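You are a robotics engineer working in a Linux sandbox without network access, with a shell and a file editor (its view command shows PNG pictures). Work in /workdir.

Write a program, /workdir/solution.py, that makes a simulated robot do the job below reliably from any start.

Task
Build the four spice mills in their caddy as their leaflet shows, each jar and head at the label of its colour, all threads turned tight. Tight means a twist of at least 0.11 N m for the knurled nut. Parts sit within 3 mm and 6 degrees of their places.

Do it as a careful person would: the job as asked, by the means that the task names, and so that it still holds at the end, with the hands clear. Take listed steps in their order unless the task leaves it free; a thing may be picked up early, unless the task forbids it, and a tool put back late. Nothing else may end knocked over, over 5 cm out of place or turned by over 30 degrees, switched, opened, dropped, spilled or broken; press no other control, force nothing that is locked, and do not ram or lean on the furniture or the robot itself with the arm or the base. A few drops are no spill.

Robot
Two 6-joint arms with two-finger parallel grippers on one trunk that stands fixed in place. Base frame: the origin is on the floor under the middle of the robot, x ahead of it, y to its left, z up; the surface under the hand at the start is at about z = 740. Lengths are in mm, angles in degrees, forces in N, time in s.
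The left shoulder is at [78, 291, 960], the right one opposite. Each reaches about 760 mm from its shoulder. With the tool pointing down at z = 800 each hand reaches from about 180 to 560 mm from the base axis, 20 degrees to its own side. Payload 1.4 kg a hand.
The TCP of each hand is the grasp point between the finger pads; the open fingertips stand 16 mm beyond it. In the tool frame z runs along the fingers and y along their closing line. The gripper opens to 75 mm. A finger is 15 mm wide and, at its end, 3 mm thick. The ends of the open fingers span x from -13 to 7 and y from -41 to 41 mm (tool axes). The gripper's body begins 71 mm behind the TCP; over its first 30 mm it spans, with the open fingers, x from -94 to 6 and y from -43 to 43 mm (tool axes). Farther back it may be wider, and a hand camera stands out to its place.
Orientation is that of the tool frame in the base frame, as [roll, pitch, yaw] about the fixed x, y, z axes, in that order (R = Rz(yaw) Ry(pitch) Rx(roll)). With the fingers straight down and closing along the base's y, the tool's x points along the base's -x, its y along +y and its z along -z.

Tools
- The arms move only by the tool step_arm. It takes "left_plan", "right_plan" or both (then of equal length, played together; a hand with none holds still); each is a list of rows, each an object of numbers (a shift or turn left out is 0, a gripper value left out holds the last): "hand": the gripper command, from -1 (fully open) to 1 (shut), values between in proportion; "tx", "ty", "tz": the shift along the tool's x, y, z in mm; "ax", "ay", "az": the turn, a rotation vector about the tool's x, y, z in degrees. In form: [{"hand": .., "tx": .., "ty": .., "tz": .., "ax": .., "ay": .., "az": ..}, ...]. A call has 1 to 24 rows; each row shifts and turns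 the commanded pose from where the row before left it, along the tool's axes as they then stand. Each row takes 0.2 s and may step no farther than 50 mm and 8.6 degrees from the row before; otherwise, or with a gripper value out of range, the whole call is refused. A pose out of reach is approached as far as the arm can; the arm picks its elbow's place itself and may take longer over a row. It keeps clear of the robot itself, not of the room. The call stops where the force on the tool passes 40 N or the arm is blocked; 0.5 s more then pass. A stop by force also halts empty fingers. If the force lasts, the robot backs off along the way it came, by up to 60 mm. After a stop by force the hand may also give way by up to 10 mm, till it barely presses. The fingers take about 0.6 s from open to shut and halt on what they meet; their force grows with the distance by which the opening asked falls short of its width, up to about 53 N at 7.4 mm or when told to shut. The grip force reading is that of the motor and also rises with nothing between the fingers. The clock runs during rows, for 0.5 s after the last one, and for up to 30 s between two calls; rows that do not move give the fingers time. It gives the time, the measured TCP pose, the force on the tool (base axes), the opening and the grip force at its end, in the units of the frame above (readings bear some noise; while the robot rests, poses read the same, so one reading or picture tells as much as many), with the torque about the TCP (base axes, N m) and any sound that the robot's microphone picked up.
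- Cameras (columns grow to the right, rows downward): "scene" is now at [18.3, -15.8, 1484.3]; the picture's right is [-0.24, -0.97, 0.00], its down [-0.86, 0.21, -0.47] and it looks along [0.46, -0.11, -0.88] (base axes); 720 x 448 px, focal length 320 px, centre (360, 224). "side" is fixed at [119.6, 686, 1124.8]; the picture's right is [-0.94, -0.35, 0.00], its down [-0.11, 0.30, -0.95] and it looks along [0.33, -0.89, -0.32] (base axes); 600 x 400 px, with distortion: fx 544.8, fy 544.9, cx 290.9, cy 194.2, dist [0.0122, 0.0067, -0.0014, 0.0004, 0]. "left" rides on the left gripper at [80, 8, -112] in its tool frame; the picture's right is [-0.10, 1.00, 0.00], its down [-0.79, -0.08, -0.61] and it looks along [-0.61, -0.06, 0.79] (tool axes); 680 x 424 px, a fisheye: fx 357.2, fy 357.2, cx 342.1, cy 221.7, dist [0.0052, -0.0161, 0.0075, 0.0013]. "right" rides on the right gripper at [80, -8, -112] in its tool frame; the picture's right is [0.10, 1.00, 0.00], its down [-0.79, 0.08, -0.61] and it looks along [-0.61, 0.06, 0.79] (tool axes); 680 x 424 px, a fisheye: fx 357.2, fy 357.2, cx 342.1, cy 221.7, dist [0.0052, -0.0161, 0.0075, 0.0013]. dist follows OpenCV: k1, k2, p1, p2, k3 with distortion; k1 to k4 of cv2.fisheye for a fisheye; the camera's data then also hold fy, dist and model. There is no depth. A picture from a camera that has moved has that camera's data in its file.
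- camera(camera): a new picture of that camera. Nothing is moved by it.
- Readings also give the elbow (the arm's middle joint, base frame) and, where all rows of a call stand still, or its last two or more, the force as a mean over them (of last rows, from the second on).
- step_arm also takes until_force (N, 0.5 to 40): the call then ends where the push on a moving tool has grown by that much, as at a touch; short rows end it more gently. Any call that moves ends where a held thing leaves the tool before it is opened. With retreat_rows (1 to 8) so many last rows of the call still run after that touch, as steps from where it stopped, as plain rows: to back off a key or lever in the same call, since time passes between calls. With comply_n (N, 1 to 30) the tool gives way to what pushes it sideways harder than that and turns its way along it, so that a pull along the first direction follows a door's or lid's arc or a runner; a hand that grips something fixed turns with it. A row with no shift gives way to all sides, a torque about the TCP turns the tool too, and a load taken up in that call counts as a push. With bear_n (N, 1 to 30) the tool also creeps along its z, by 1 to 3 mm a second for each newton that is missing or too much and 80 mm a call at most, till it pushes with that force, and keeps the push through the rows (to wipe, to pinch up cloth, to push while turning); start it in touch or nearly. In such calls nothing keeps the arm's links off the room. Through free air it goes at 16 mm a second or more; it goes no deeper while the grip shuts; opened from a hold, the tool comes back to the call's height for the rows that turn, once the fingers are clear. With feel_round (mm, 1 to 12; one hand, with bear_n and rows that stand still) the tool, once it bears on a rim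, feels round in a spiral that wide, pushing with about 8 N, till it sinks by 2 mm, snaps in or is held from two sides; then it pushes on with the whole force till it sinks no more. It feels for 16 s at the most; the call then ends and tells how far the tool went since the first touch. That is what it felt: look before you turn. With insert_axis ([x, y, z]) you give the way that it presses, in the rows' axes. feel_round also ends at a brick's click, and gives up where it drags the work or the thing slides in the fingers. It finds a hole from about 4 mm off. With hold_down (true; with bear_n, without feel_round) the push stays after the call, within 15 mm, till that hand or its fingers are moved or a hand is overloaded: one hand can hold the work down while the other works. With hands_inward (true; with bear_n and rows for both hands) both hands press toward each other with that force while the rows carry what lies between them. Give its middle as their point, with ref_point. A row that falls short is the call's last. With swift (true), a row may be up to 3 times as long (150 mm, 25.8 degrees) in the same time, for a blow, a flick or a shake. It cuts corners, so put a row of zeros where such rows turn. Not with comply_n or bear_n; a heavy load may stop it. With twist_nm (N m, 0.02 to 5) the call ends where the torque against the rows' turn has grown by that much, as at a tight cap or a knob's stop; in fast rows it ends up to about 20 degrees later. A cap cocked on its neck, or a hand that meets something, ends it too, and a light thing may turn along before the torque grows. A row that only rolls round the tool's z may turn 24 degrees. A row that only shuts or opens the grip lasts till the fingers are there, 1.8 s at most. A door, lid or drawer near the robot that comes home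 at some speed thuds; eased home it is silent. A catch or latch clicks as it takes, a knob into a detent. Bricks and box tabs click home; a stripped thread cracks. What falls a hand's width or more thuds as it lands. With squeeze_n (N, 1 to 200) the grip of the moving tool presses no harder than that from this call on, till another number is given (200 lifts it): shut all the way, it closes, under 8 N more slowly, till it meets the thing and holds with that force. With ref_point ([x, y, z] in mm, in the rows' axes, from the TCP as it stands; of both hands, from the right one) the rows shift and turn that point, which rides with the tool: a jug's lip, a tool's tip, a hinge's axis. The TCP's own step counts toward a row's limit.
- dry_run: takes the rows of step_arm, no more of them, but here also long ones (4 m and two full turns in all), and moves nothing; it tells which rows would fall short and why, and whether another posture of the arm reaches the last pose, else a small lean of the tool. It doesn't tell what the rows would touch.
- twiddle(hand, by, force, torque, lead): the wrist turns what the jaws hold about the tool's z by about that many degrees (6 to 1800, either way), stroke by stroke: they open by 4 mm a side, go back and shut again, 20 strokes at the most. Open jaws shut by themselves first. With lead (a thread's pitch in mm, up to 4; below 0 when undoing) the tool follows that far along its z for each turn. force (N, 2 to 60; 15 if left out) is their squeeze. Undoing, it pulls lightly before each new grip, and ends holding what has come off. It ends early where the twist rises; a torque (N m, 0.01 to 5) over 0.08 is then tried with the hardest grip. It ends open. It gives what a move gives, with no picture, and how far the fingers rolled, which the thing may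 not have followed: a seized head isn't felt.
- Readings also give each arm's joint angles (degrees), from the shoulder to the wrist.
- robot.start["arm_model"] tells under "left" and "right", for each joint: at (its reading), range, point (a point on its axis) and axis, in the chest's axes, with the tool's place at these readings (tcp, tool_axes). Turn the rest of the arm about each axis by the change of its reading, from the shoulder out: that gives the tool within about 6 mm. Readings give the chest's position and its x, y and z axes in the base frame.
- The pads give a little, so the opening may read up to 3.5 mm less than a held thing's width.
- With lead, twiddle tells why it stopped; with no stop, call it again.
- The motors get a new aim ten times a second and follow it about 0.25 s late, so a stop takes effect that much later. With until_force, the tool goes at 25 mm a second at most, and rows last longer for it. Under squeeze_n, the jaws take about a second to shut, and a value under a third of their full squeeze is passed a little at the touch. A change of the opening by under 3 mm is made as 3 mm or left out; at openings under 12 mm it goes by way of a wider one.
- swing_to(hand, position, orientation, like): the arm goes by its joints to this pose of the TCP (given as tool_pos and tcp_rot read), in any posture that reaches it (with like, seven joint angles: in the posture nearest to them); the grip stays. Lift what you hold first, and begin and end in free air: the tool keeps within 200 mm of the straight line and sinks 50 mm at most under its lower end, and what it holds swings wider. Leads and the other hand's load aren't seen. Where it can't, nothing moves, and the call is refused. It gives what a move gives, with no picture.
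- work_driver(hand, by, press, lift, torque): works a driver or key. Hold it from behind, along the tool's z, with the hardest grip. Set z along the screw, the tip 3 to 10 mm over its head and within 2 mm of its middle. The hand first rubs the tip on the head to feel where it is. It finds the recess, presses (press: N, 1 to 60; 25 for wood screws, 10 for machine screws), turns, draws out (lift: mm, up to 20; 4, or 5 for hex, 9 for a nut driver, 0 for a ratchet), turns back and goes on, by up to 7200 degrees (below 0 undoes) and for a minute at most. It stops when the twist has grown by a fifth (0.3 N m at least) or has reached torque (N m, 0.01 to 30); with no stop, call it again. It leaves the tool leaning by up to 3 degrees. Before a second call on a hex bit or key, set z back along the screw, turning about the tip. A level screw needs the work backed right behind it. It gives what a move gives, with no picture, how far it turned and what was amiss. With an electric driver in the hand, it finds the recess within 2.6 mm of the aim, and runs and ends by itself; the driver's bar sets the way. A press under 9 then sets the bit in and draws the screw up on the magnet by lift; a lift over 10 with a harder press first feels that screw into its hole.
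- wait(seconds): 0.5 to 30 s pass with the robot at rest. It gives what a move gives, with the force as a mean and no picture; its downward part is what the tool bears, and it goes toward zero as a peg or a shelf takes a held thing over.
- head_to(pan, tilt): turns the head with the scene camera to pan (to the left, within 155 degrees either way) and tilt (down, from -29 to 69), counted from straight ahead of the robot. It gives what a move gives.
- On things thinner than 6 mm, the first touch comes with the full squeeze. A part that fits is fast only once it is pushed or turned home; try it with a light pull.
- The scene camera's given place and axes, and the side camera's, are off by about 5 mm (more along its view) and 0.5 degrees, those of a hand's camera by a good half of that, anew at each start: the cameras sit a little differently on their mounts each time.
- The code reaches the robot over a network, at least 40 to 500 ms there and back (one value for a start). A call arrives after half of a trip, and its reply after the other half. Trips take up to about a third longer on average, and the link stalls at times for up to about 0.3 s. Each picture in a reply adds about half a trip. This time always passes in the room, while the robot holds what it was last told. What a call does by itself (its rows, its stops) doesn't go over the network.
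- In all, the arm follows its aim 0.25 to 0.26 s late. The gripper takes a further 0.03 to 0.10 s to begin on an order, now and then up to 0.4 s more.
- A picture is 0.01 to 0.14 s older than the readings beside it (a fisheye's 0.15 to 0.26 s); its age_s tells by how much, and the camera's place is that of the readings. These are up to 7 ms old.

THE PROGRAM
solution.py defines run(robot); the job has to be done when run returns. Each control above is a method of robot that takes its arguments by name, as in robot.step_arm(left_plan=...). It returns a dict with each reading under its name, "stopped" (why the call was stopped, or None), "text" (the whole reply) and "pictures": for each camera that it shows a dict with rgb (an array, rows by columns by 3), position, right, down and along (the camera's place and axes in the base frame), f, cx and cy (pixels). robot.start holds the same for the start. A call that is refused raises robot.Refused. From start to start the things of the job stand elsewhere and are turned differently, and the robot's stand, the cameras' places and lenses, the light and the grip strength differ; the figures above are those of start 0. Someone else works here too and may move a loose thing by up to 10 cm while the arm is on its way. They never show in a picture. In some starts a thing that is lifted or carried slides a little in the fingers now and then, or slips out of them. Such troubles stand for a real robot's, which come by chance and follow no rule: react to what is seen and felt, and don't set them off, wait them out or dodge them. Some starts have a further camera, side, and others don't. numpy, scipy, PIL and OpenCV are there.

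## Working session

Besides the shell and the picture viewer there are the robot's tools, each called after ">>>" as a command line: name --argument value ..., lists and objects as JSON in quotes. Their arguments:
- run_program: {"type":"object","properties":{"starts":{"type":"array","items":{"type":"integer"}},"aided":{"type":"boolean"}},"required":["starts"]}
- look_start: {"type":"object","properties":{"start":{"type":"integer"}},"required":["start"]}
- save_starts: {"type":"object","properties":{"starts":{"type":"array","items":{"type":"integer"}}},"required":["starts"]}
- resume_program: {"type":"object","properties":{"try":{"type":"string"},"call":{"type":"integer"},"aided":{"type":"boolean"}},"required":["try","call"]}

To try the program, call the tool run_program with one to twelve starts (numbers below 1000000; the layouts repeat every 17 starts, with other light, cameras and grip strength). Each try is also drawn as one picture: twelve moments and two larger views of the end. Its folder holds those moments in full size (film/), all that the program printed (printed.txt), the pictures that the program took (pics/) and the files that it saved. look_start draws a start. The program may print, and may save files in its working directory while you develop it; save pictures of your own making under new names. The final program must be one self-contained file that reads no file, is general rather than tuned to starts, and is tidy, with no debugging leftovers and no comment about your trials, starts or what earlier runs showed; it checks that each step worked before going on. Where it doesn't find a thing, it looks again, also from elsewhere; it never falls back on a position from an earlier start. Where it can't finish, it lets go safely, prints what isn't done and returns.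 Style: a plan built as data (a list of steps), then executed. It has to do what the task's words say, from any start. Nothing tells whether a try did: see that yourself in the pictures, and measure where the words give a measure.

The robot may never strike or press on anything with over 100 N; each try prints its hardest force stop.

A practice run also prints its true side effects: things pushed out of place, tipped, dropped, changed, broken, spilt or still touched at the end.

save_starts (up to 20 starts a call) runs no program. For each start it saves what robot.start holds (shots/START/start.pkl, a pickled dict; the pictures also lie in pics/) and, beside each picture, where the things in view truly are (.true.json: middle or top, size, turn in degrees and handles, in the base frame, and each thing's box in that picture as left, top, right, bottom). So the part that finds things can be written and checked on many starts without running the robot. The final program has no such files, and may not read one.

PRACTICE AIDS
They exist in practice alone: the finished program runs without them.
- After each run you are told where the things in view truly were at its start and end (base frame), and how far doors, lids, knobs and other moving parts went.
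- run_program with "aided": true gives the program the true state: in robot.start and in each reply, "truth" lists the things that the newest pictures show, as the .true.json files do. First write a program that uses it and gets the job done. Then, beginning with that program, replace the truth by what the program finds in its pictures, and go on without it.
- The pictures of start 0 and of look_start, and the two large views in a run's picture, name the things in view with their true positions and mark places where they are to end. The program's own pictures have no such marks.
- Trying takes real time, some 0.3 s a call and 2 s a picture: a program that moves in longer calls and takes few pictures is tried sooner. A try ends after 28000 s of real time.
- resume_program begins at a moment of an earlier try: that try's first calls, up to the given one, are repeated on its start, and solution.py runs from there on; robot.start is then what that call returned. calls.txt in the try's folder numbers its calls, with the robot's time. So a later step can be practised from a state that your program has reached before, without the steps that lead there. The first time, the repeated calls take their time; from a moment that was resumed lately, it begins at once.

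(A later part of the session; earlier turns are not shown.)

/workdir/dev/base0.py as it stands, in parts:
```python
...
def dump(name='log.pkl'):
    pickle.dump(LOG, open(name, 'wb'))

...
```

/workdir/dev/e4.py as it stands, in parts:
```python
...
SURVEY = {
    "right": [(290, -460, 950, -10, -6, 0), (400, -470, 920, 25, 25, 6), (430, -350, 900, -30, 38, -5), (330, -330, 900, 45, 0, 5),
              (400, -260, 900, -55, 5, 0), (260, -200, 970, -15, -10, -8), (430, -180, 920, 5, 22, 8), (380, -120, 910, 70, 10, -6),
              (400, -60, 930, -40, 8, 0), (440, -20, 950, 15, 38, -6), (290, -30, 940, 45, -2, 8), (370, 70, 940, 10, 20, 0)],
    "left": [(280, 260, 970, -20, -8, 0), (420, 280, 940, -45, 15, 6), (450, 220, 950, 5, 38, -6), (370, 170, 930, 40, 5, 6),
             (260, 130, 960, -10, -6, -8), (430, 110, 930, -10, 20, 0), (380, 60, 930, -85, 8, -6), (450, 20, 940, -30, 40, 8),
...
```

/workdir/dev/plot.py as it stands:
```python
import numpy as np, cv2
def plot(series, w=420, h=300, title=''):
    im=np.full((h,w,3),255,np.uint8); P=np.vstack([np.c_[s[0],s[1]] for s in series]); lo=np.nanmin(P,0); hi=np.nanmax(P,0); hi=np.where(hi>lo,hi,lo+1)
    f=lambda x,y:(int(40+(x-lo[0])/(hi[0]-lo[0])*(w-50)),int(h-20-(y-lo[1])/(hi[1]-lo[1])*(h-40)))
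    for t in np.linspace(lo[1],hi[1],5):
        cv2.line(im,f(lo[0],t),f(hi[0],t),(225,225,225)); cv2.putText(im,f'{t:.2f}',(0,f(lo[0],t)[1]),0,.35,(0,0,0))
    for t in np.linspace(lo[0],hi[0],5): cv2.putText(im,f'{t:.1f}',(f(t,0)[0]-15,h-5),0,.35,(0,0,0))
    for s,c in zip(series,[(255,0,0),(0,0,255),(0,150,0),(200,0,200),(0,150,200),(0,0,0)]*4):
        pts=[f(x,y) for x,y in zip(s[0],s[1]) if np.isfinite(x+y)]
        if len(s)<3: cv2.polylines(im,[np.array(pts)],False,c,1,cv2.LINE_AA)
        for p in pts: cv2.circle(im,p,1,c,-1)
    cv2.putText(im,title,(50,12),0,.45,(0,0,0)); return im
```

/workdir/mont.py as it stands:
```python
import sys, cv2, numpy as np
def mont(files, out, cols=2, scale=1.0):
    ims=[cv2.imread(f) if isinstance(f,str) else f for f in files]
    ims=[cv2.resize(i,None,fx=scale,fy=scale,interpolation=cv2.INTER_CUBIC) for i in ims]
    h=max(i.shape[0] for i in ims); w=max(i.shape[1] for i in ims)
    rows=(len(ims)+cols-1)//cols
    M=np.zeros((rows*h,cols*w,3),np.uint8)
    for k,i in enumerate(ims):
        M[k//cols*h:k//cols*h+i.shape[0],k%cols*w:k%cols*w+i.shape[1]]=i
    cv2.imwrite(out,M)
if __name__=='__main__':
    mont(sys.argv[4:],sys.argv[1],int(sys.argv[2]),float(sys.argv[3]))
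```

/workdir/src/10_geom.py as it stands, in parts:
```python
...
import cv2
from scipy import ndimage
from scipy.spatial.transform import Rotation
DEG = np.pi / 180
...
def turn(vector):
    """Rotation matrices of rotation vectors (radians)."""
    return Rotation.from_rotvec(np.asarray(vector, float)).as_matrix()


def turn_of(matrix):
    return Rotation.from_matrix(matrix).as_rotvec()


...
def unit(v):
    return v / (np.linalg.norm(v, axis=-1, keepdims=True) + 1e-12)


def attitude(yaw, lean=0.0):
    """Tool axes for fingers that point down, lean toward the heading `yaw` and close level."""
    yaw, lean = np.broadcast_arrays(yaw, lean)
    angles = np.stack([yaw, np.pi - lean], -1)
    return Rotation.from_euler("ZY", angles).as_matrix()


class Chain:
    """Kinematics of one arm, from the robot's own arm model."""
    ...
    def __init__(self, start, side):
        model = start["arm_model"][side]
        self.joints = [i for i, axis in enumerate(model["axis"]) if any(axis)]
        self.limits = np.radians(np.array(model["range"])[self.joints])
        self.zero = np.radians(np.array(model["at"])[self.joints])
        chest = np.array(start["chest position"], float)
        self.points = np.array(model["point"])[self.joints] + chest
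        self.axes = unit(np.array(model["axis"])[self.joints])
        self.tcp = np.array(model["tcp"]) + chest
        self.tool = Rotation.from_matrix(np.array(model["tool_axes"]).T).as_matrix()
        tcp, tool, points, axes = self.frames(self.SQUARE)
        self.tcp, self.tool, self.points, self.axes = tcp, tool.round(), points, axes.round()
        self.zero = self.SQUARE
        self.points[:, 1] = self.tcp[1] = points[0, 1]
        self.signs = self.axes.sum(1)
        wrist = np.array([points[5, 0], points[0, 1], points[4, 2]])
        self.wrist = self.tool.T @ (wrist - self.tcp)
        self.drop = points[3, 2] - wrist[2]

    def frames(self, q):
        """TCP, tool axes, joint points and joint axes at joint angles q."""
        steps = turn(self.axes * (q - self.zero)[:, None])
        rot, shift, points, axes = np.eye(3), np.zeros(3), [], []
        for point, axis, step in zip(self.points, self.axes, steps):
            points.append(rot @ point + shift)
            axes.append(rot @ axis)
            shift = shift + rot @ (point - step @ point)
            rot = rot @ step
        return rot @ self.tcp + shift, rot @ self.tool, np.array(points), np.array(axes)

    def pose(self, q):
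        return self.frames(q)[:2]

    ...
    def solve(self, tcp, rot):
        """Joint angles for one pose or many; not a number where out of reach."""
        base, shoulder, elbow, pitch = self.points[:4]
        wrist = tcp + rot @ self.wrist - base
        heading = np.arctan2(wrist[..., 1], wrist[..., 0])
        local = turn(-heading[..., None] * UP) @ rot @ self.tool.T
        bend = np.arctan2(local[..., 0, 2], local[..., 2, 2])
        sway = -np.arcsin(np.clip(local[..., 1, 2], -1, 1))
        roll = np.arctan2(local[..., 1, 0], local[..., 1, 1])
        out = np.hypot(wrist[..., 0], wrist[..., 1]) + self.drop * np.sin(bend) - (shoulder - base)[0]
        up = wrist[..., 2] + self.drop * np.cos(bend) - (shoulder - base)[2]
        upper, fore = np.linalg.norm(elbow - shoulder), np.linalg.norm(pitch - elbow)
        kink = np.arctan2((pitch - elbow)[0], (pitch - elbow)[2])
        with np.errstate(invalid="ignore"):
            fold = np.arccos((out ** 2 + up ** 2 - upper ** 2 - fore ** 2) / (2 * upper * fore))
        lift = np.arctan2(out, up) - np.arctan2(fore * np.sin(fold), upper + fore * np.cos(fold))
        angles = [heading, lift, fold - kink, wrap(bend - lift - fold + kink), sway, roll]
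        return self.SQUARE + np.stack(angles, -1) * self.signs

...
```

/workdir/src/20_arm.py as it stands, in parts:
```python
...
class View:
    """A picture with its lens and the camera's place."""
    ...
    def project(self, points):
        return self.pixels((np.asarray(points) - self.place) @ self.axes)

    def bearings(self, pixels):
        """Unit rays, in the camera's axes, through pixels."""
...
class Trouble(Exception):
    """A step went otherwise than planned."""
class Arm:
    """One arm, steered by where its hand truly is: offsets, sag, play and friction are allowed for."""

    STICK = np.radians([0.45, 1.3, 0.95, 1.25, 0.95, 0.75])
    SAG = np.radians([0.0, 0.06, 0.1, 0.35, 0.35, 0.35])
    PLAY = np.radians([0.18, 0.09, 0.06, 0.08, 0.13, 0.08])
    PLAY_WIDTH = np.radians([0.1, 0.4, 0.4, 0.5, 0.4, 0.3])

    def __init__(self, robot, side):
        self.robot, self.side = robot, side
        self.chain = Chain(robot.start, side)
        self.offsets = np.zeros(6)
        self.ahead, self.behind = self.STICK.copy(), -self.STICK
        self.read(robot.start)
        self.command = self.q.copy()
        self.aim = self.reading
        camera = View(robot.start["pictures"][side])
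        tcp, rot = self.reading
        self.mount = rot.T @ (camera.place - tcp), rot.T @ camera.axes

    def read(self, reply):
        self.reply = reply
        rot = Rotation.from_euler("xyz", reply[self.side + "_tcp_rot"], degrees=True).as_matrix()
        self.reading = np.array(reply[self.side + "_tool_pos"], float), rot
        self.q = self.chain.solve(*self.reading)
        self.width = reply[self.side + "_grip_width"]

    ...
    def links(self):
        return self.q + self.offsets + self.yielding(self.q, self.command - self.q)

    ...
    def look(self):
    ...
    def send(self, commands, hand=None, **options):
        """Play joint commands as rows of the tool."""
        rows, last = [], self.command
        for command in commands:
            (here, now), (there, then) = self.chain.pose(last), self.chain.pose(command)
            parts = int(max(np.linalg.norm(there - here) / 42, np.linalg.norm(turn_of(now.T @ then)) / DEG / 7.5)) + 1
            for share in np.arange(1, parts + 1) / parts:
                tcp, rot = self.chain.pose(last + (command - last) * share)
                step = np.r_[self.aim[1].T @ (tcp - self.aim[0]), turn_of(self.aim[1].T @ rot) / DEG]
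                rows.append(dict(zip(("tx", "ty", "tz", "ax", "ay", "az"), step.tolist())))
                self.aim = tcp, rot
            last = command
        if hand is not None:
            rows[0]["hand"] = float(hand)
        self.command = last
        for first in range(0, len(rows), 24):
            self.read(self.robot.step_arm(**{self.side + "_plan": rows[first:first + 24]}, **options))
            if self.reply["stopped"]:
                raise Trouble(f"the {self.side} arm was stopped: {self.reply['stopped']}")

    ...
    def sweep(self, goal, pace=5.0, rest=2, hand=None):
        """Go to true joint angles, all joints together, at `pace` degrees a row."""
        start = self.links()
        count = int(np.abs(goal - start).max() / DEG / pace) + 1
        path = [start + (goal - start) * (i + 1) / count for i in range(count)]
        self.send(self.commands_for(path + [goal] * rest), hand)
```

```bash
cd /workdir
cat > src/30_calib.py <<'E'


# ---------------------------------------------------------------- calibration

def matched_rays(views):
    """Rays (camera axes) of features that two views share, with the numbers of the two views."""
    finder = cv2.SIFT_create(1200, contrastThreshold=0.02, enable_precise_upscale=True)
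    features = []
    for view in views:
        points, codes = finder.detectAndCompute(cv2.cvtColor(view.rgb, cv2.COLOR_RGB2GRAY), clear_of_hand(view))
        features.append((view.bearings([p.pt for p in points]), np.sqrt(codes / codes.sum(1, keepdims=True))))
    pairs, rays = [], []
    for i, (rays_i, codes_i) in enumerate(features):
        for j, (rays_j, codes_j) in enumerate(features[:i]):
            likeness = codes_i @ codes_j.T
            every, best = np.arange(len(codes_i)), likeness.argmax(1)
            top, mutual = likeness[every, best], likeness.argmax(0)[best] == every
            likeness[every, best] = 0
            ratio = (1 - top) / (1.001 - likeness.max(1))
            kept = [k for k in np.argsort(ratio)[:150] if ratio[k] < 0.55 and mutual[k]]
            if len(kept) >= 12:
                pairs += [(i, j)] * len(kept)
                rays += [(rays_i[k], rays_j[best[k]]) for k in kept]
    return np.array(pairs), np.array(rays)


def calibrate(arms, views):
    """Fit each arm's joint offsets and camera mount so that the rays of shared features meet."""
    pairs, rays = matched_rays(views)
    if len(pairs) < 500:
        raise Trouble("the hand cameras see too little to calibrate the arms")
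    first = {side: 12 * k for k, side in enumerate(arms)}
    shared = 12 * len(arms)
    spread = np.r_[np.tile([2 * DEG] * 6 + [3.0] * 3 + [0.3 * DEG] * 3, len(arms)),
                   np.tile([0.4] * 3 + [0.06 * DEG] * 3, len(views))]

    def mount(side, values):
        place, axes = arms[side].mount
        return place + values[6:9], turn(values[9:12]) @ axes

    def camera(view, values):
        tcp, rot = arms[view.side].chain.pose(view.joints + values[:6])
        place, axes = mount(view.side, values)
        return tcp + rot @ place, rot @ axes

    def miss(base, a, b):
        across_a, across_b = np.cross(base, a), np.cross(base, b)
        return 357 * (across_a * b).sum(1) / np.sqrt((across_a ** 2 + across_b ** 2).sum(1) + 1e-9)

    x = np.zeros(len(spread))
    nudges = np.diag([0.01] * 3 + [1e-5] * 3)
    for scale in (30, 20, 12, 8, 5, 3, 2, 1.5, 1, 0.8, 0.6, 0.6, 0.6, 0.6):
        link = np.zeros((len(views), 6, len(x)))
        for k, view in enumerate(views):
            at, own = first[view.side], slice(shared + 6 * k, shared + 6 * k + 6)
            place, axes = camera(view, x[at:at + 12])
            for n, step in enumerate(np.eye(12) * 1e-5):
                place2, axes2 = camera(view, x[at:at + 12] + step)
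                link[k, :, at + n] = np.r_[place2 - place, turn_of(axes2 @ axes.T)] / 1e-5
            link[k, :, own] = np.eye(6) * (scale < 3)
            view.place, view.axes = place + x[own][:3], turn(x[own][3:]) @ axes
        places, axes = np.array([v.place for v in views]), np.array([v.axes for v in views])
        a, b = np.einsum("nkij,nkj->kni", axes[pairs], rays)
        base = places[pairs[:, 1]] - places[pairs[:, 0]]
        error = miss(base, a, b)
        slopes = [(miss(base - n[:3], a + np.cross(n[3:], a), b) - error) / n.sum() for n in nudges]
        slopes += [(miss(base + n[:3], a, b + np.cross(n[3:], b)) - error) / n.sum() for n in nudges]
        normal = np.cross(a, b)
        reach = (np.cross(base, b) * normal).sum(1) / (normal ** 2).sum(1)
        height = places[pairs[:, 0], 2] + reach * a[:, 2]
        weight = ((reach > 80) & (reach < 1200) & (height > 600)) / (1 + (error / scale) ** 2) / scale
        slopes = np.array(slopes).T * weight[:, None]
        columns = (6 * pairs[:, :, None] + np.arange(6)).ravel()
        design = sparse.csr_matrix((slopes.ravel(), columns, 12 * np.arange(len(pairs) + 1)), (len(pairs), 6 * len(views)))
        link = link.reshape(-1, len(x))
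        curvature = link.T @ ((design.T @ design) @ link) + np.diag(spread ** -2.0)
        x -= np.linalg.solve(curvature, link.T @ (design.T @ (error * weight)) + x / spread ** 2)
    for side, arm in arms.items():
        values = x[first[side]:first[side] + 12]
        arm.offsets, arm.mount = values[:6], mount(side, values)
    agreeing = np.mean(np.abs(error) < 1)
    DEV.update(x=x, agreeing=agreeing, pairs=pairs, error=error, points=places[pairs[:, 0]] + reach[:, None] * a, cov=np.linalg.inv(curvature))  #DEV
    if agreeing < 0.3:
        raise Trouble("the arms could not be calibrated")
E
sed -i 's/from scipy import ndimage/from scipy import ndimage, sparse/' src/10_geom.py
cat > dev/lib.py <<'E'
import os; os.environ['OMP_NUM_THREADS']='1'
import pickle, glob, json, sys, time
sys.path.insert(0,'/workdir'); sys.path.insert(0,'/workdir/dev')
DEV={}
def clear_of_hand(view):
    m=np.full(view.rgb.shape[:2],255,np.uint8)
    P=np.array([(250,165),(205,230),(120,330),(130,424),(560,424),(560,325),(440,175),(425,190),(418,335),(255,330),(268,170)])
    if view.side=='left': P[:,0]=684-P[:,0]
    cv2.fillPoly(m,[P],0); return m
for f in sorted(glob.glob('/workdir/src/*.py')): exec(compile(open(f).read(),f,'exec'))
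cv2.setNumThreads(1)
from mont import mont
from plot import plot
np.set_printoptions(precision=2,suppress=True,linewidth=200)
class FakeRobot:
    def __init__(s,n): s.start=pickle.load(open(f'/workdir/shots/{n%17}/start.pkl','rb'))
def mkview(d):
    v=View.__new__(View); v.__dict__.update(d); return v
def truth(n):
    T={}
    for f in glob.glob(f'/workdir/shots/{n%17}/pics/*.true.json'):
        for t in json.load(open(f))['things']: T[(t['name'],tuple(t['centre']))]=t
    return list(T.values())
def save(name,rgb): cv2.imwrite('/workdir/v/'+name+'.png',np.clip(rgb[...,::-1] if rgb.ndim==3 else rgb,0,255).astype(np.uint8))
E
cat > dev/cal1.py <<'E'
from lib import *
for n in (0,3,4,8,9,10,11,12,15):
    V,scene=pickle.load(open(f'/workdir/runs/008_start{n}/log.pkl','rb')); V=[mkview(v) for v in V]
    rb=FakeRobot(n); arms={s:Arm(rb,s) for s in ('left','right')}
    t=time.time(); calibrate(arms,V); x=DEV['x']; pv=x[24:].reshape(-1,6)
    P=DEV['points'][np.abs(DEV['error'])<.5]
    print(n,round(time.time()-t,1),len(DEV['pairs']),round(DEV['agreeing'],2),'perview',pv[:,:3].std(0),np.degrees(pv[:,3:].std(0)))
    for k in (0,12): print('    ',np.degrees(x[k:k+6]),x[k+6:k+9],np.degrees(x[k+9:k+12]))
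    pickle.dump(([vars(v) for v in V],scene,{s:(a.offsets,a.mount) for s,a in arms.items()}),open(f'/workdir/runs/008_start{n}/cal.pkl','wb'))
sd=np.sqrt(np.diag(DEV['cov']))[:12]; print(np.degrees(sd[:6]),sd[6:9],np.degrees(sd[9:]))
E
cd dev; python3 cal1.py
```

```text
0 2.7 12402 0.59 perview [0.45 0.39 0.51] [0.08 0.08 0.04]
     [-0.82 -0.93 -0.81  3.49 -2.39  4.54] [ 0.54  1.54 -3.33] [ 0.28 -0.28 -0.14]
     [-0.58 -0.22 -1.57  3.96 -1.86  2.1 ] [ 3.29 -4.34 -6.91] [-0.21 -0.22  0.14]
3 2.6 13771 0.63 perview [0.16 0.18 0.21] [0.05 0.05 0.03]
     [-0.47  0.2  -0.54  0.65 -0.94  0.94] [ 0.37 -1.59 -0.56] [-0.1  -0.06  0.01]
     [ 0.6  -0.13 -0.2  -0.29  1.2   0.72] [-4.33  3.41  2.81] [-0.45  0.24 -0.05]
4 2.5 12038 0.59 perview [0.2  0.21 0.2 ] [0.04 0.03 0.03]
     [ 0.94 -0.05 -0.18 -0.19  0.12  1.28] [-6.03 -0.32  4.79] [ 0.09 -0.28 -0.03]
     [-0.65  0.3  -0.09  1.65  0.8  -1.17] [-0.39 -0.14 -0.62] [ 0.03 -0.01 -0.02]
8 2.6 12926 0.66 perview [0.2  0.2  0.19] [0.05 0.03 0.04]
     [-0.69  0.1   0.14  0.97 -0.33 -3.61] [ 1.3  -0.62 -3.62] [ 0.01 -0.04  0.1 ]
     [ 0.66  0.02 -0.28 -0.37 -0.39 -1.34] [ 1.88 -3.16 -5.98] [ 0.27 -0.18  0.04]
9 2.5 11610 0.63 perview [0.23 0.2  0.2 ] [0.05 0.04 0.05]
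     [-0.45 -0.25 -0.24  0.04 -1.88 -1.56] [-7.24 -0.26  3.36] [-0.56  0.15  0.03]
     [ 0.23  0.37 -1.12  1.01  0.91  0.09] [ 3.34 -1.47 -3.76] [-0.19 -0.05  0.03]
10 2.5 13536 0.66 perview [0.19 0.18 0.23] [0.04 0.04 0.03]
     [-0.99  0.13 -0.23  1.01 -1.17  0.68] [-3.97  2.91 -2.15] [ 0.24 -0.07 -0.08]
     [ 0.04  0.26 -0.65 -0.17 -2.02 -3.04] [ 0.27 -0.86 -1.39] [ 0.11 -0.4  -0.05]
11 2.5 13257 0.66 perview [0.17 0.16 0.23] [0.03 0.05 0.04]
     [ 1.67  0.01 -0.82 -1.51  2.28 -0.43] [-2.68  2.62  0.11] [ 0.17  0.06 -0.05]
     [-1.66  0.4  -0.51  1.32 -1.4   5.18] [-1.03  0.06 -1.57] [-0.14 -0.22  0.12]
12 2.5 11891 0.63 perview [0.28 0.22 0.3 ] [0.06 0.06 0.04]
     [ 1.51 -0.38 -0.37 -0.47  1.53  0.1 ] [-3.48  0.51  3.8 ] [ 0.08  0.08 -0.02]
     [-0.27  0.06 -0.51  2.27  2.06  0.15] [-0.95  3.11  2.55] [ 0.47  0.02 -0.06]
15 2.5 14606 0.63 perview [0.34 0.24 0.33] [0.06 0.07 0.04]
     [ 1.77  0.08 -0.32 -1.76  0.32  0.41] [-0.81 -1.    0.72] [-0.   -0.07  0.01]
     [-1.95  0.34  0.1   1.61 -0.95 -4.66] [-0.89  1.54  2.29] [ 0.16  0.08 -0.14]
[0.07 0.13 0.28 0.25 0.05 0.29] [0.33 0.67 0.51] [0.05 0.04 0.29]
```

```bash
cd /workdir/dev; cat > o1.py <<'E'
from lib import *
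def ortho(v,xs,ys,z):
    X,Y=np.meshgrid(xs,ys,indexing='ij'); uv=v.project(np.stack([X,Y,np.full_like(X,z)],-1)).astype(np.float32)
    im=cv2.remap(v.rgb,uv[...,0],uv[...,1],cv2.INTER_LINEAR).astype(np.float32)
    ok=cv2.remap(clear_of_hand(v),uv[...,0],uv[...,1],cv2.INTER_NEAREST)>0
    im[~ok]=np.nan; return im
if __name__=='__main__':
  ims=[]
  for n in (0,15):
    V,scene,cal=pickle.load(open(f'/workdir/runs/008_start{n}/cal.pkl','rb')); V=[mkview(v) for v in V]
    xs=np.arange(780,220,-.7); ys=np.arange(340,-560,-.7)
    M=np.nan_to_num(np.nanmedian([ortho(v,xs,ys,757) for v in V],0))*1.3
    for t in truth(n): cv2.drawMarker(M,(int(round((340-t['centre'][1])/.7)),int(round((780-t['centre'][0])/.7))),(255,255,0),cv2.MARKER_CROSS,7)
    ims.append(M[::1][(200 if n==0 else 0):(800 if n==0 else 650)])
  save('a',np.vstack(ims))
E
python3 o1.py 2>/dev/null
```

```text
(no output)
```

View /workdir/v/a.png

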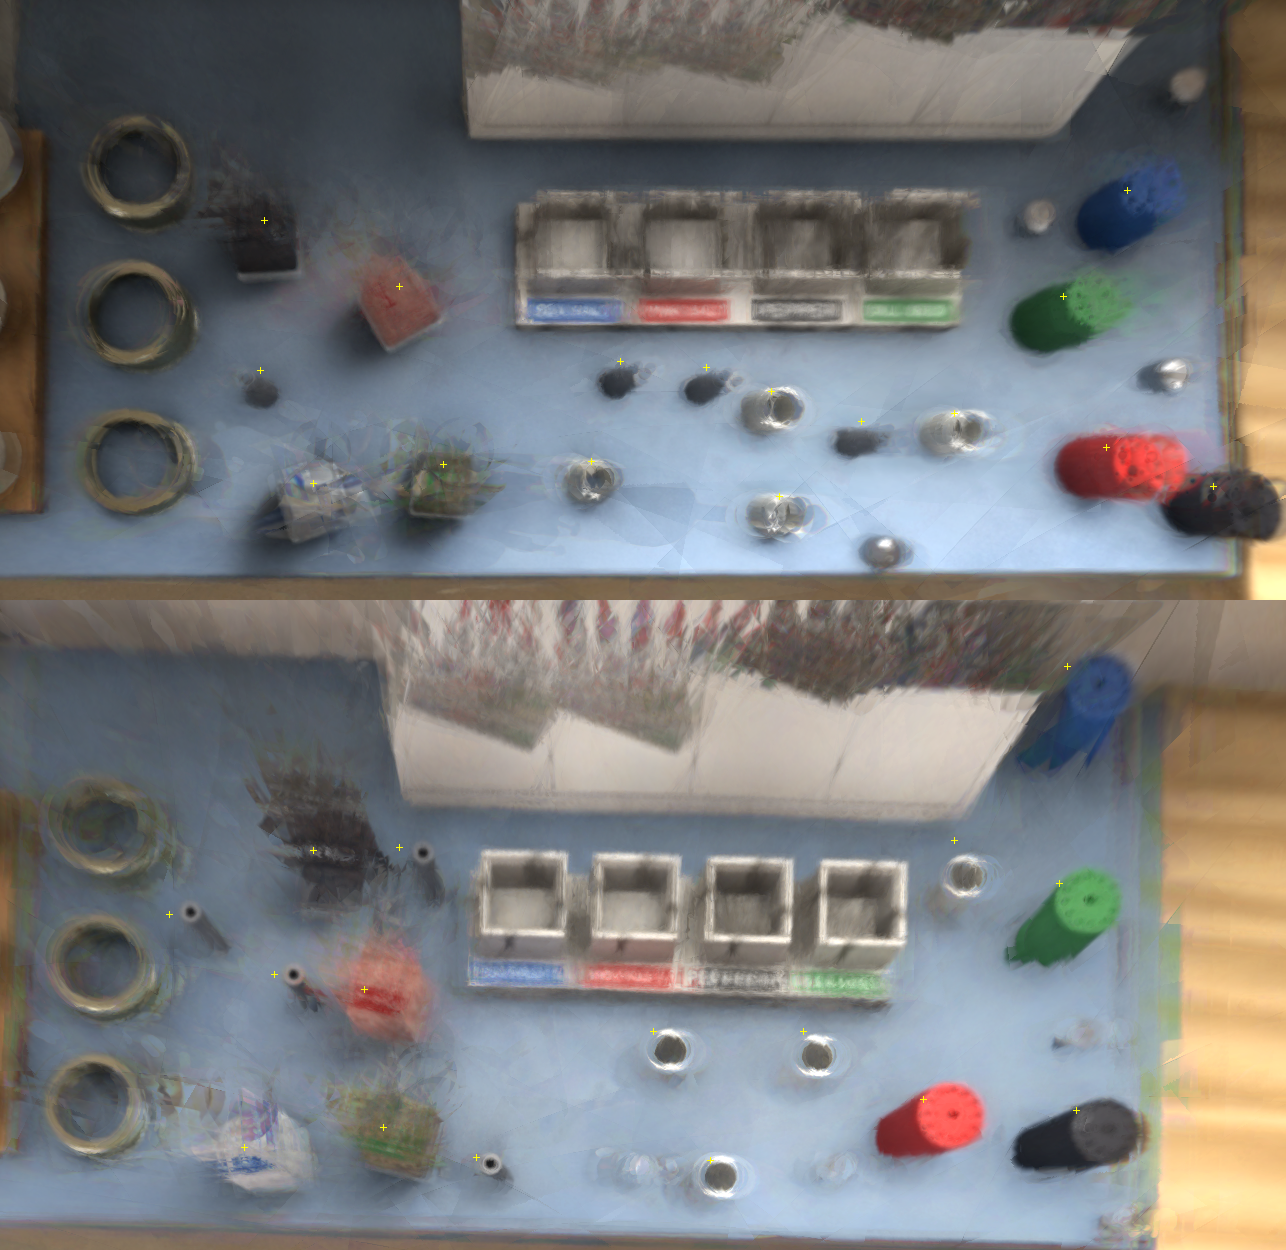

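```bash
cd /workdir/dev; cat > cal2.py <<'E'
from lib import *
GROUPS=dict(off=[2*DEG]*6,mt=[3.]*3,mr=[.3*DEG]*3,shift=[15.]*3,tilt=[.5*DEG]*2,sag=np.radians([.001,.1,.1,.3,.3,.3]),play=[.1*DEG]*6,lin=[.1]*6,gain=[.01]*6,ln=[1.5]*4)
def cal(arms,views,pairs,rays,groups,own_s=(.4,.06)):
    sl={};k=0
    for g in groups: sl[g]=slice(k,k+len(GROUPS[g])); k+=len(GROUPS[g])
    K=k; first={s:K*i for i,s in enumerate(arms)}; shared=2*K
    spread=np.r_[np.tile(np.concatenate([GROUPS[g] for g in groups]),2),np.tile([own_s[0]]*3+[own_s[1]*DEG]*3,len(views))]
    for v in views: v.w=arms[v.side].chain.weight(v.raw[0])
    def camera(v,val):
        a=arms[v.side]; G=lambda g: val[sl[g]] if g in sl else np.zeros(len(GROUPS[g]))
        q=v.joints+G('off')+G('sag')*v.w+G('play')*np.tanh(v.raw[1]/a.PLAY_WIDTH)+G('lin')*v.raw[1]+G('gain')*(v.joints-np.radians([20,20,90,60,90,0]))
        tcp,rot,P,A=a.chain.frames(q); ln=G('ln')
        tcp=tcp+unit(P[2]-P[1])*ln[0]+unit(P[3]-P[2])*ln[1]+unit(P[1]-P[0])*ln[2]+A[1]*ln[3]
        T=turn(np.r_[G('tilt'),0])
        return T@(tcp+rot@(a.mount[0]+G('mt'))-P[1])+P[1]+G('shift'),T@rot@turn(G('mr'))@a.mount[1]
    def miss(base,a,b):
        across_a, across_b = np.cross(base, a), np.cross(base, b)
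        return 357 * (across_a * b).sum(1) / np.sqrt((across_a ** 2 + across_b ** 2).sum(1) + 1e-9)
    x = np.zeros(len(spread)); nudges = np.diag([0.01] * 3 + [1e-5] * 3)
    for it,scale in enumerate((30, 20, 12, 8, 5, 3, 2, 1.5, 1, 0.8, 0.6, 0.6, 0.6, 0.6,.6,.6,.6,.6)):
        if it in (0,3): link = np.zeros((len(views), 6, len(x)))
        for k, view in enumerate(views):
            at, own = first[view.side], slice(shared + 6 * k, shared + 6 * k + 6)
            place, axes = camera(view, x[at:at + K])
            if it in (0,3):
              for n, step in enumerate(np.eye(K) * 1e-5):
                place2, axes2 = camera(view, x[at:at + K] + step)
                link[k, :, at + n] = np.r_[place2 - place, turn_of(axes2 @ axes.T)] / 1e-5
            link[k, :, own] = np.eye(6) * (scale < 3)
            view.place, view.axes = place + x[own][:3], turn(x[own][3:]) @ axes
        places, axes = np.array([v.place for v in views]), np.array([v.axes for v in views])
        a, b = np.einsum("nkij,nkj->kni", axes[pairs], rays)
        base = places[pairs[:, 1]] - places[pairs[:, 0]]
        error = miss(base, a, b)
        slopes = [(miss(base - n[:3], a + np.cross(n[3:], a), b) - error) / n.sum() for n in nudges]
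        slopes += [(miss(base + n[:3], a, b + np.cross(n[3:], b)) - error) / n.sum() for n in nudges]
        normal = np.cross(a, b)
        reach = (np.cross(base, b) * normal).sum(1) / (normal ** 2).sum(1)
        height = places[pairs[:, 0], 2] + reach * a[:, 2]
        weight = ((reach > 80) & (reach < 1200) & (height > 600)) / (1 + (error / scale) ** 2) / scale
        slopes = np.array(slopes).T * weight[:, None]
        columns = (6 * pairs[:, :, None] + np.arange(6)).ravel()
        design = sparse.csr_matrix((slopes.ravel(), columns, 12 * np.arange(len(pairs) + 1)), (len(pairs), 6 * len(views)))
        L = link.reshape(-1, len(x))
        curvature = L.T @ ((design.T @ design) @ L) + np.diag(spread ** -2.0)
        x -= np.linalg.solve(curvature, L.T @ (design.T @ (error * weight)) + x / spread ** 2)
    cost=(error**2/(.36+error**2)).sum(); prior=((x/spread)**2).sum()
    return x[:shared].reshape(2,K),sl,x[shared:].reshape(-1,6),cost,prior
if __name__=='__main__':
  for n in (0,15,12,3):
    V,scene=pickle.load(open(f'/workdir/runs/008_start{n}/log.pkl','rb')); V=[mkview(v) for v in V]
    rb=FakeRobot(n); arms={s:Arm(rb,s) for s in ('left','right')}
    pairs,rays=matched_rays(V)
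    for extra in ([],['shift'],['shift','tilt'],['shift','sag'],['shift','play','lin'],['shift','gain'],['shift','ln']):
        x,sl,pv,cost,prior=cal(arms,V,pairs,rays,['off','mt','mr']+extra)
        print(n,extra,round(cost),round(prior),'perview',pv[:,:3].std().round(2),np.degrees(pv[:,3:].std()).round(3), *[(x[:,sl[g]]*(1 if g in('shift','ln','lin') else 57.3)).ravel() for g in extra[-1:]])
        if extra==['shift']: print('     ',np.degrees(x[:,:6]).ravel(),x[:,6:9].ravel())
E
python3 cal2.py
```

```text
0 [] 6154 208 perview 0.46 0.068
0 ['shift'] 6114 85 perview 0.17 0.051 [ 0.84  5.52 -1.23 -0.67 -4.31  0.7 ]
      [-0.52 -0.29  0.01  1.84 -2.49  4.71 -0.47  0.74 -0.92  2.34 -1.8   2.27] [ 1.69  0.6  -1.59  5.01 -3.76 -5.04]
0 ['shift', 'tilt'] 6076 52 perview 0.14 0.031 [ 0.05  0.51 -0.17 -0.47]
0 ['shift', 'sag'] 6108 82 perview 0.17 0.049 [ 0.   -0.03  0.03  0.07  0.37 -0.03  0.   -0.01  0.01  0.06  0.18 -0.02]
0 ['shift', 'play', 'lin'] 6106 73 perview 0.15 0.046 [-0.   -0.03 -0.   -0.01 -0.04  0.02  0.07 -0.    0.02 -0.03 -0.03 -0.02]
0 ['shift', 'gain'] 6106 71 perview 0.16 0.045 [-0.12 -0.24  0.04 -0.1  -0.4  -0.08  0.11 -0.26 -0.25 -0.16 -0.19  0.03]
0 ['shift', 'ln'] 6113 85 perview 0.16 0.051 [-0.7   0.56 -0.09  0.2   0.11 -0.87  0.19  0.49]
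15 [] 6494 118 perview 0.31 0.059
15 ['shift'] 6485 75 perview 0.21 0.049 [-6.42 -2.98  1.53  6.19  2.63  0.41]
      [ 0.44 -0.35 -0.72 -0.86  0.34  0.33 -0.87 -0.23 -0.28  2.55 -1.   -4.75] [-1.29 -0.7  -0.22 -1.72  1.32  1.25]
15 ['shift', 'tilt'] 6478 68 perview 0.2 0.046 [-0.13  0.12 -0.   -0.2 ]
15 ['shift', 'sag'] 6480 65 perview 0.19 0.044 [ 0.   -0.04 -0.05 -0.06  0.23 -0.01  0.   -0.02 -0.02  0.    0.14  0.06]
15 ['shift', 'play', 'lin'] 6480 58 perview 0.18 0.039 [ 0.01 -0.03 -0.02  0.04 -0.03 -0.02  0.02 -0.   -0.    0.01 -0.03 -0.06]
15 ['shift', 'gain'] 6478 62 perview 0.19 0.042 [ 0.   -0.22  0.15  0.22 -0.27  0.    0.1  -0.21 -0.05  0.02 -0.14  0.01]
15 ['shift', 'ln'] 6485 75 perview 0.21 0.049 [-0.2   0.02  0.3   0.65 -0.76  0.27  0.18  0.16]
12 [] 5398 107 perview 0.27 0.058
12 ['shift'] 5394 79 perview 0.2 0.052 [-2.67 -2.09  2.67  2.93  1.93 -1.92]
      [ 0.92 -0.56 -0.31 -0.27  1.58  0.05  0.16 -0.37 -0.91  3.1   2.05  0.07] [-3.63  0.93  3.6  -1.71  2.76  1.65]
12 ['shift', 'tilt'] 5383 59 perview 0.18 0.042 [-0.12 -0.33 -0.05  0.35]
12 ['shift', 'sag'] 5392 74 perview 0.17 0.051 [ 0.   -0.   -0.09 -0.02  0.1   0.    0.   -0.01 -0.01  0.06  0.27 -0.02]
12 ['shift', 'play', 'lin'] 5387 61 perview 0.16 0.044 [ 0.03  0.05 -0.01  0.02 -0.02  0.02  0.02 -0.02 -0.01 -0.02  0.01 -0.02]
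12 ['shift', 'gain'] 5387 69 perview 0.17 0.048 [ 0.03 -0.2  -0.16  0.09 -0.2  -0.01  0.03 -0.45 -0.33 -0.13 -0.4  -0.05]
12 ['shift', 'ln'] 5390 79 perview 0.19 0.051 [-0.09 -0.56  0.33  0.73 -1.08  0.61  0.37 -0.42]
3 [] 6243 59 perview 0.18 0.043
3 ['shift'] 6243 58 perview 0.18 0.043 [ 2.46 -0.1  -0.6  -2.12 -0.55  1.96]
      [-0.03  0.16 -0.69  0.82 -0.94  0.94  0.19 -0.03 -0.08 -0.5   1.21  0.74] [ 0.31 -1.63 -0.71 -4.18  3.43  3.03]
3 ['shift', 'tilt'] 6239 54 perview 0.16 0.042 [-0.15  0.01  0.05 -0.09]
3 ['shift', 'sag'] 6236 46 perview 0.14 0.038 [ 0.   -0.05 -0.04 -0.01  0.13 -0.01  0.   -0.03 -0.05 -0.07  0.1   0.05]
3 ['shift', 'play', 'lin'] 6240 41 perview 0.16 0.032 [-0.02  0.01 -0.04  0.05 -0.01 -0.01 -0.01 -0.03  0.03  0.02 -0.02  0.02]
3 ['shift', 'gain'] 6234 43 perview 0.15 0.036 [ 0.04 -0.22  0.18  0.15 -0.19 -0.04  0.07 -0.01  0.2   0.17 -0.19  0.02]
3 ['shift', 'ln'] 6242 56 perview 0.17 0.042 [-0.23  0.32  0.43 -0.03 -1.13  0.26 -0.03 -0.71]
```

```bash
cd /workdir/dev
cat > o2.py <<'E'
from lib import *
ims=[]
for n,k in ((0,1),(11,6),(12,17),(15,3)):
    V,scene,cal=pickle.load(open(f'/workdir/runs/008_start{n}/cal.pkl','rb')); V=[mkview(v) for v in V]
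    im=V[k].rgb; L=np.log(cv2.GaussianBlur(im.astype(np.float32),(0,0),1)+4)
    c=np.clip((L[...,2]-L[...,0]+.1)*300,0,255).astype(np.uint8)
    ims.append(np.hstack([im,cv2.applyColorMap(c,cv2.COLORMAP_TURBO)[...,::-1]])[:270])
save('a',np.vstack(ims))
E
python3 o2.py
```

```text
(no output)
```

View /workdir/v/a.png

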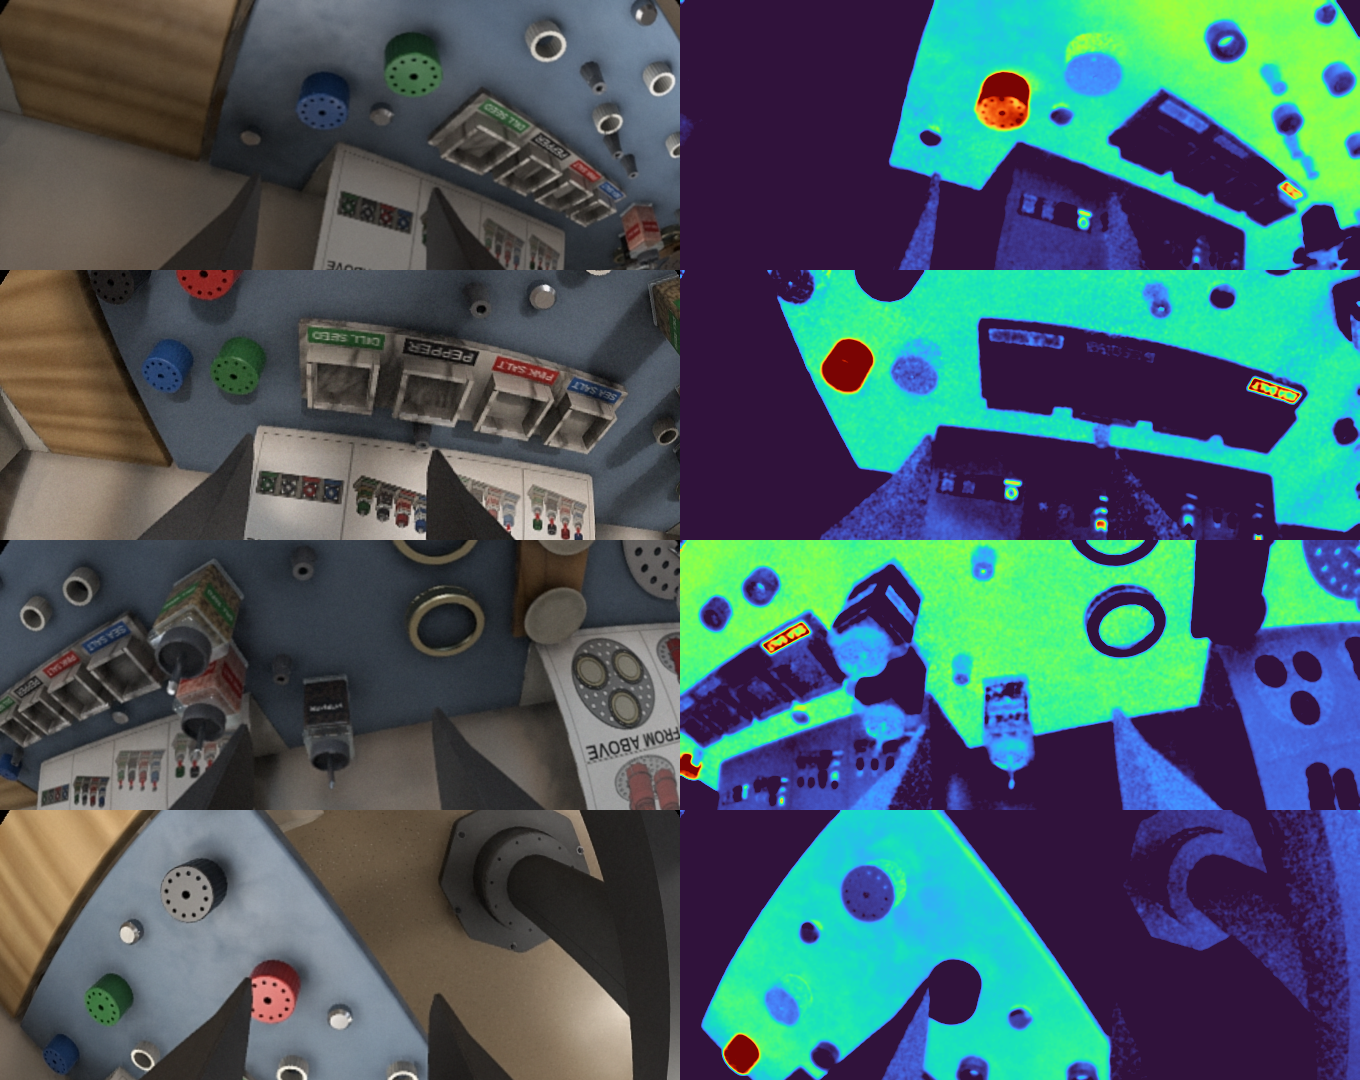

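```bash
cd /workdir; python3 - <<'E'
import re
s=open('src/10_geom.py').read()
s=s.replace('''        self.tcp = np.array(model["tcp"]) + chest
''','''        self.tcp = np.array(model["tcp"]) + chest
        self.tilt, self.shift = np.eye(3), np.zeros(3)
''')
s=s.replace("rot, shift, points, axes = np.eye(3), np.zeros(3), [], []","rot, shift, points, axes = self.tilt, self.shift, [], []")
s=s.replace('''        base, shoulder, elbow, pitch = self.points[:4]
''','''        base, shoulder, elbow, pitch = self.points[:4]
        tcp, rot = (tcp - self.shift) @ self.tilt, self.tilt.T @ rot
''')
open('src/10_geom.py','w').write(s)
s=open('src/20_arm.py').read()
s=s.replace("self.chain = Chain(robot.start, side)","self.motors = Chain(robot.start, side)\n        self.chain = Chain(robot.start, side)")
s=s.replace("self.q = self.chain.solve(*self.reading)","self.q = self.motors.solve(*self.reading)")
s=s.replace("(here, now), (there, then) = self.chain.pose(last), self.chain.pose(command)","(here, now), (there, then) = self.motors.pose(last), self.motors.pose(command)")
s=s.replace("tcp, rot = self.chain.pose(last + (command - last) * share)","tcp, rot = self.motors.pose(last + (command - last) * share)")
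s=s.replace("SAG = np.radians([0.0, 0.06, 0.1, 0.35, 0.35, 0.35])","SAG = np.radians([0.0, 0.04, 0.07, 0.35, 0.52, 0.35])")
s=s.replace("PLAY = np.radians([0.18, 0.09, 0.06, 0.08, 0.13, 0.08])","PLAY = np.radians([0.18, 0.1, 0.06, 0.08, 0.16, 0.1])")
open('src/20_arm.py','w').write(s)
s=open('src/30_calib.py').read()
a=s.index('    first = {side: 12'); b=s.index('    def miss(')
s=s[:a]+'''    doubts = [2 * DEG] * 6 + [3.0] * 3 + [0.3 * DEG] * 3 + [8.0] * 3 + [0.4 * DEG] * 2
    size = len(doubts)
    first = {side: size * k for k, side in enumerate(arms)}
    shared = size * len(arms)
    spread = np.r_[np.tile(doubts, len(arms)), np.tile([0.3] * 3 + [0.06 * DEG] * 3, len(views))]
    mounts = {side: arm.mount for side, arm in arms.items()}

    def camera(view, values):
        arm, (place, axes) = arms[view.side], mounts[view.side]
        arm.offsets = values[:6].copy()
        arm.mount = place + values[6:9], turn(values[9:12]) @ axes
        arm.chain.tilt = turn(np.r_[values[15:17], 0])
        arm.chain.shift = arm.chain.points[1] - arm.chain.tilt @ arm.chain.points[1] + values[12:15]
        view.tcp, view.tool = arm.chain.pose(view.joints + arm.offsets)
        return view.tcp + view.tool @ arm.mount[0], view.tool @ arm.mount[1]

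'''+s[b:]
s=s.replace('''            place, axes = camera(view, x[at:at + 12])
            for n, step in enumerate(np.eye(12) * 1e-5):
                place2, axes2 = camera(view, x[at:at + 12] + step)
''','''            nudged = [camera(view, x[at:at + size] + step) for step in np.eye(size) * 1e-5]
            place, axes = camera(view, x[at:at + size])
            for n, (place2, axes2) in enumerate(nudged):
''')
s=s.replace('''    for side, arm in arms.items():
        values = x[first[side]:first[side] + 12]
        arm.offsets, arm.mount = values[:6], mount(side, values)
''','')
s=s.replace("1, 0.8, 0.6, 0.6, 0.6, 0.6)","1, 0.8, 0.6, 0.6, 0.6, 0.6, 0.6, 0.6)")
s=s.replace("Fit each arm's joint offsets and camera mount so","Fit each arm's joint offsets, camera mount and base so")
open('src/30_calib.py','w').write(s)
E
cat > dev/e5.py <<'E'
def run(robot):
    arms = {s: Arm(robot, s) for s in ('left', 'right')}
    def park(a):
        s = 1 if a.side == 'left' else -1
        a.sweep(a.chain.solve(np.array([230, 470 * s, 1020.]), attitude(.3 * s)))
    for a in arms.values(): park(a)
    V = []
    def go(a, x, y, z, yaw, lean, sway=0, look=True, hand=None):
        q = a.chain.solve(np.array([x, y, z], float), attitude(yaw * DEG, lean * DEG) @ turn([sway * DEG, 0, 0]))
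        if not ((q > a.chain.limits[:, 0]) & (q < a.chain.limits[:, 1])).all(): print('skip', x, y, z, yaw, lean); return
        a.sweep(q, rest=4, hand=hand)
        if look: V.append(vars(a.look()))
    for side, poses in SURVEY.items():
        for p in poses: go(arms[side], *p)
        park(arms[side])
    L, R = arms['left'], arms['right']
    for p in [(340, -440, 850, 0, 0), (330, -434, 800, 0, 0), (345, -434, 800, -20, -15), (310, -434, 800, 0, 35), (350, -330, 850, 0, 0), (351, -328, 790, 0, 0), (350, -263, 790, 0, -15), (335, -263, 790, 30, 40),
              (285, -275, 785, 0, 0), (275, -275, 780, -10, 40), (380, -250, 860, 0, 0), (470, -280, 810, 0, 0), (470, -200, 810, 30, 0), (465, -130, 810, -30, 10), (430, -150, 810, 0, 40), (380, -150, 920, 0, 0)]:
        go(R, *p)
    park(R)
    for p in [(302, 121, 950, -20, 0), (315, 115, 890, -20, 0), (335, 115, 885, -30, -15), (310, 60, 885, -40, 20), (290, 80, 890, -30, 45), (420, 100, 890, -10, 40), (460, 140, 895, 0, 20), (330, 50, 960, 0, 0)]:
        go(L, *p)
    go(R, 330, -300, 980, 60, 40, look=False)
    G = []
    for yaw, hand in ((0, -1), (-45, -1), (-90, -1), (-90, 1), (-45, 1), (0, 1)):
        go(L, 330, 50, 960, yaw, 0, hand=hand)
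        for z in (960, 1050):
            go(R, 320, -100, z, 85, 50); V[-1]['other'] = L.links(); V[-1]['owidth'] = L.width
    go(R, 330, -300, 980, 0, 0, hand=0); go(R, 330, -300, 980, 0, 0, hand=.5); go(R, 330, -300, 980, 0, 0, hand=1)
    pickle.dump((V, None), open('log.pkl', 'wb'))
E
(cat src/10_geom.py src/20_arm.py; sed '/^def run/,$d' dev/e4.py; cat dev/e5.py) > solution.py
```

```text
(no output)
```

>>> run_program --starts '[0]'

```text
start 0: the program ran to its end; ended at 242 s after 159 calls; force stops 0; side effects: none; picture: runs/009_start0/film.png
truly, at the start (base frame, mm): sea salt mill jar middle [302.0, 121.0, 800.0], turned 19.0 degrees; grinding ring middle [317.0, -74.0, 748.0], turned 53.0 degrees; grinding cone middle [381.0, 158.0, 753.0], turned 89.0 degrees; blue mill head middle [507.0, -449.0, 755.0], turned 173.0 degrees; pink salt mill jar middle [440.0, 61.0, 800.0], turned 29.0 degrees; grinding ring middle [293.0, -205.0, 748.0], turned 17.0 degrees; grinding cone middle [387.0, -94.0, 753.0], turned -2.0 degrees; red mill head middle [327.0, -434.0, 755.0], turned -162.0 degrees; pepper mill jar middle [486.0, 155.0, 800.0], turned 94.0 degrees; grinding ring middle [366.0, -200.0, 748.0], turned -107.0 degrees; grinding cone middle [383.0, -154.0, 753.0], turned -85.0 degrees; black mill head middle [300.0, -509.0, 755.0], turned -161.0 degrees; dill seed mill jar middle [315.0, 30.0, 800.0], turned -5.0 degrees; grinding ring middle [351.0, -328.0, 748.0], turned 72.0 degrees; grinding cone middle [345.0, -263.0, 753.0], turned -92.0 degrees; green mill head middle [433.0, -404.0, 755.0], turned -177.0 degrees
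truly, at the end (base frame, mm): sea salt mill jar middle [302.0, 121.0, 800.0], turned 19.0 degrees; grinding ring middle [317.0, -74.0, 748.0], turned 53.0 degrees; grinding cone middle [381.0, 158.0, 753.0], turned 89.0 degrees; blue mill head middle [507.0, -449.0, 755.0], turned 173.0 degrees; pink salt mill jar middle [440.0, 61.0, 800.0], turned 29.0 degrees; grinding ring middle [293.0, -205.0, 748.0], turned 17.0 degrees; grinding cone middle [387.0, -94.0, 753.0], turned -2.0 degrees; red mill head middle [327.0, -434.0, 755.0], turned -162.0 degrees; pepper mill jar middle [486.0, 155.0, 800.0], turned 94.0 degrees; grinding ring middle [366.0, -200.0, 748.0], turned -107.0 degrees; grinding cone middle [287.0, -152.0, 753.0], turned -69.0 degrees; black mill head middle [300.0, -509.0, 755.0], turned -161.0 degrees; dill seed mill jar middle [315.0, 30.0, 800.0], turned -5.0 degrees; grinding ring middle [351.0, -328.0, 748.0], turned 72.0 degrees; grinding cone middle [345.0, -263.0, 753.0], turned -92.0 degrees; green mill head middle [433.0, -404.0, 755.0], turned -177.0 degrees
```

```bash
cd /workdir/dev; cat ../runs/009_start0/printed.txt
cat > cal3.py <<'E'
from lib import *
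V,_=pickle.load(open('/workdir/runs/009_start0/log.pkl','rb')); V=[mkview(v) for v in V]
rb=FakeRobot(0); arms={s:Arm(rb,s) for s in ('left','right')}
calibrate(arms,V); x=DEV['x']; pv=x[34:].reshape(-1,6)
print(len(V),DEV['agreeing'],pv[:47,:3].std(0),np.degrees(pv[:47,3:].std(0)))
for k in (0,17): print('    ',np.degrees(x[k:k+6]),x[k+6:k+9],np.degrees(x[k+9:k+12]),x[k+12:k+15],np.degrees(x[k+15:k+17]))
for a in arms.values(): a.robot=None; a.reply=None
pickle.dump(([vars(v) for v in V],{s:(a.offsets,a.mount,a.chain.tilt,a.chain.shift) for s,a in arms.items()}),open('/workdir/runs/009_start0/cal.pkl','wb'))
def crop(k,P,r=55,s=3):
    u,v=V[k].project(np.array(P,float)).round().astype(int)
    im=cv2.copyMakeBorder(V[k].rgb,200,200,200,200,cv2.BORDER_CONSTANT)[v+200-r:v+200+r,u+200-r:u+200+r]
    im=(255*(im/255.)**.75).astype(np.uint8)
    return cv2.resize(im[::-1,::-1],(330,330),interpolation=cv2.INTER_CUBIC)[...,::-1]
mont([crop(24,(327,-434,765),70),crop(26,(327,-434,765),70),crop(28,(351,-328,755)),crop(29,(345,-263,758),40),
 crop(30,(345,-263,758),40),crop(31,(270,-275,750),45),crop(32,(270,-275,750),45),crop(34,(470,-280,760),90),
 crop(40,(302,121,835),75),crop(41,(302,121,835),75),crop(42,(315,30,830),90),crop(44,(440,61,825),100)],'/workdir/v/a.png',4)
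E
python3 cal3.py
```

```text
68 0.5402116331514124 [0.36 0.45 0.26] [0.09 0.07 0.1 ]
     [-2.96 -0.44  0.01  1.96 -2.55  4.65] [ 2.2   0.94 -1.52] [ 0.13 -0.41 -0.12] [ 4.1  21.23 15.95] [0.05 0.31]
     [ 1.85  0.77 -0.08  1.88 -1.94  2.26] [ 4.95 -3.7  -4.47] [-0.1  -0.22  0.12] [28.14 12.92 18.7 ] [-0.32 -0.69]
```

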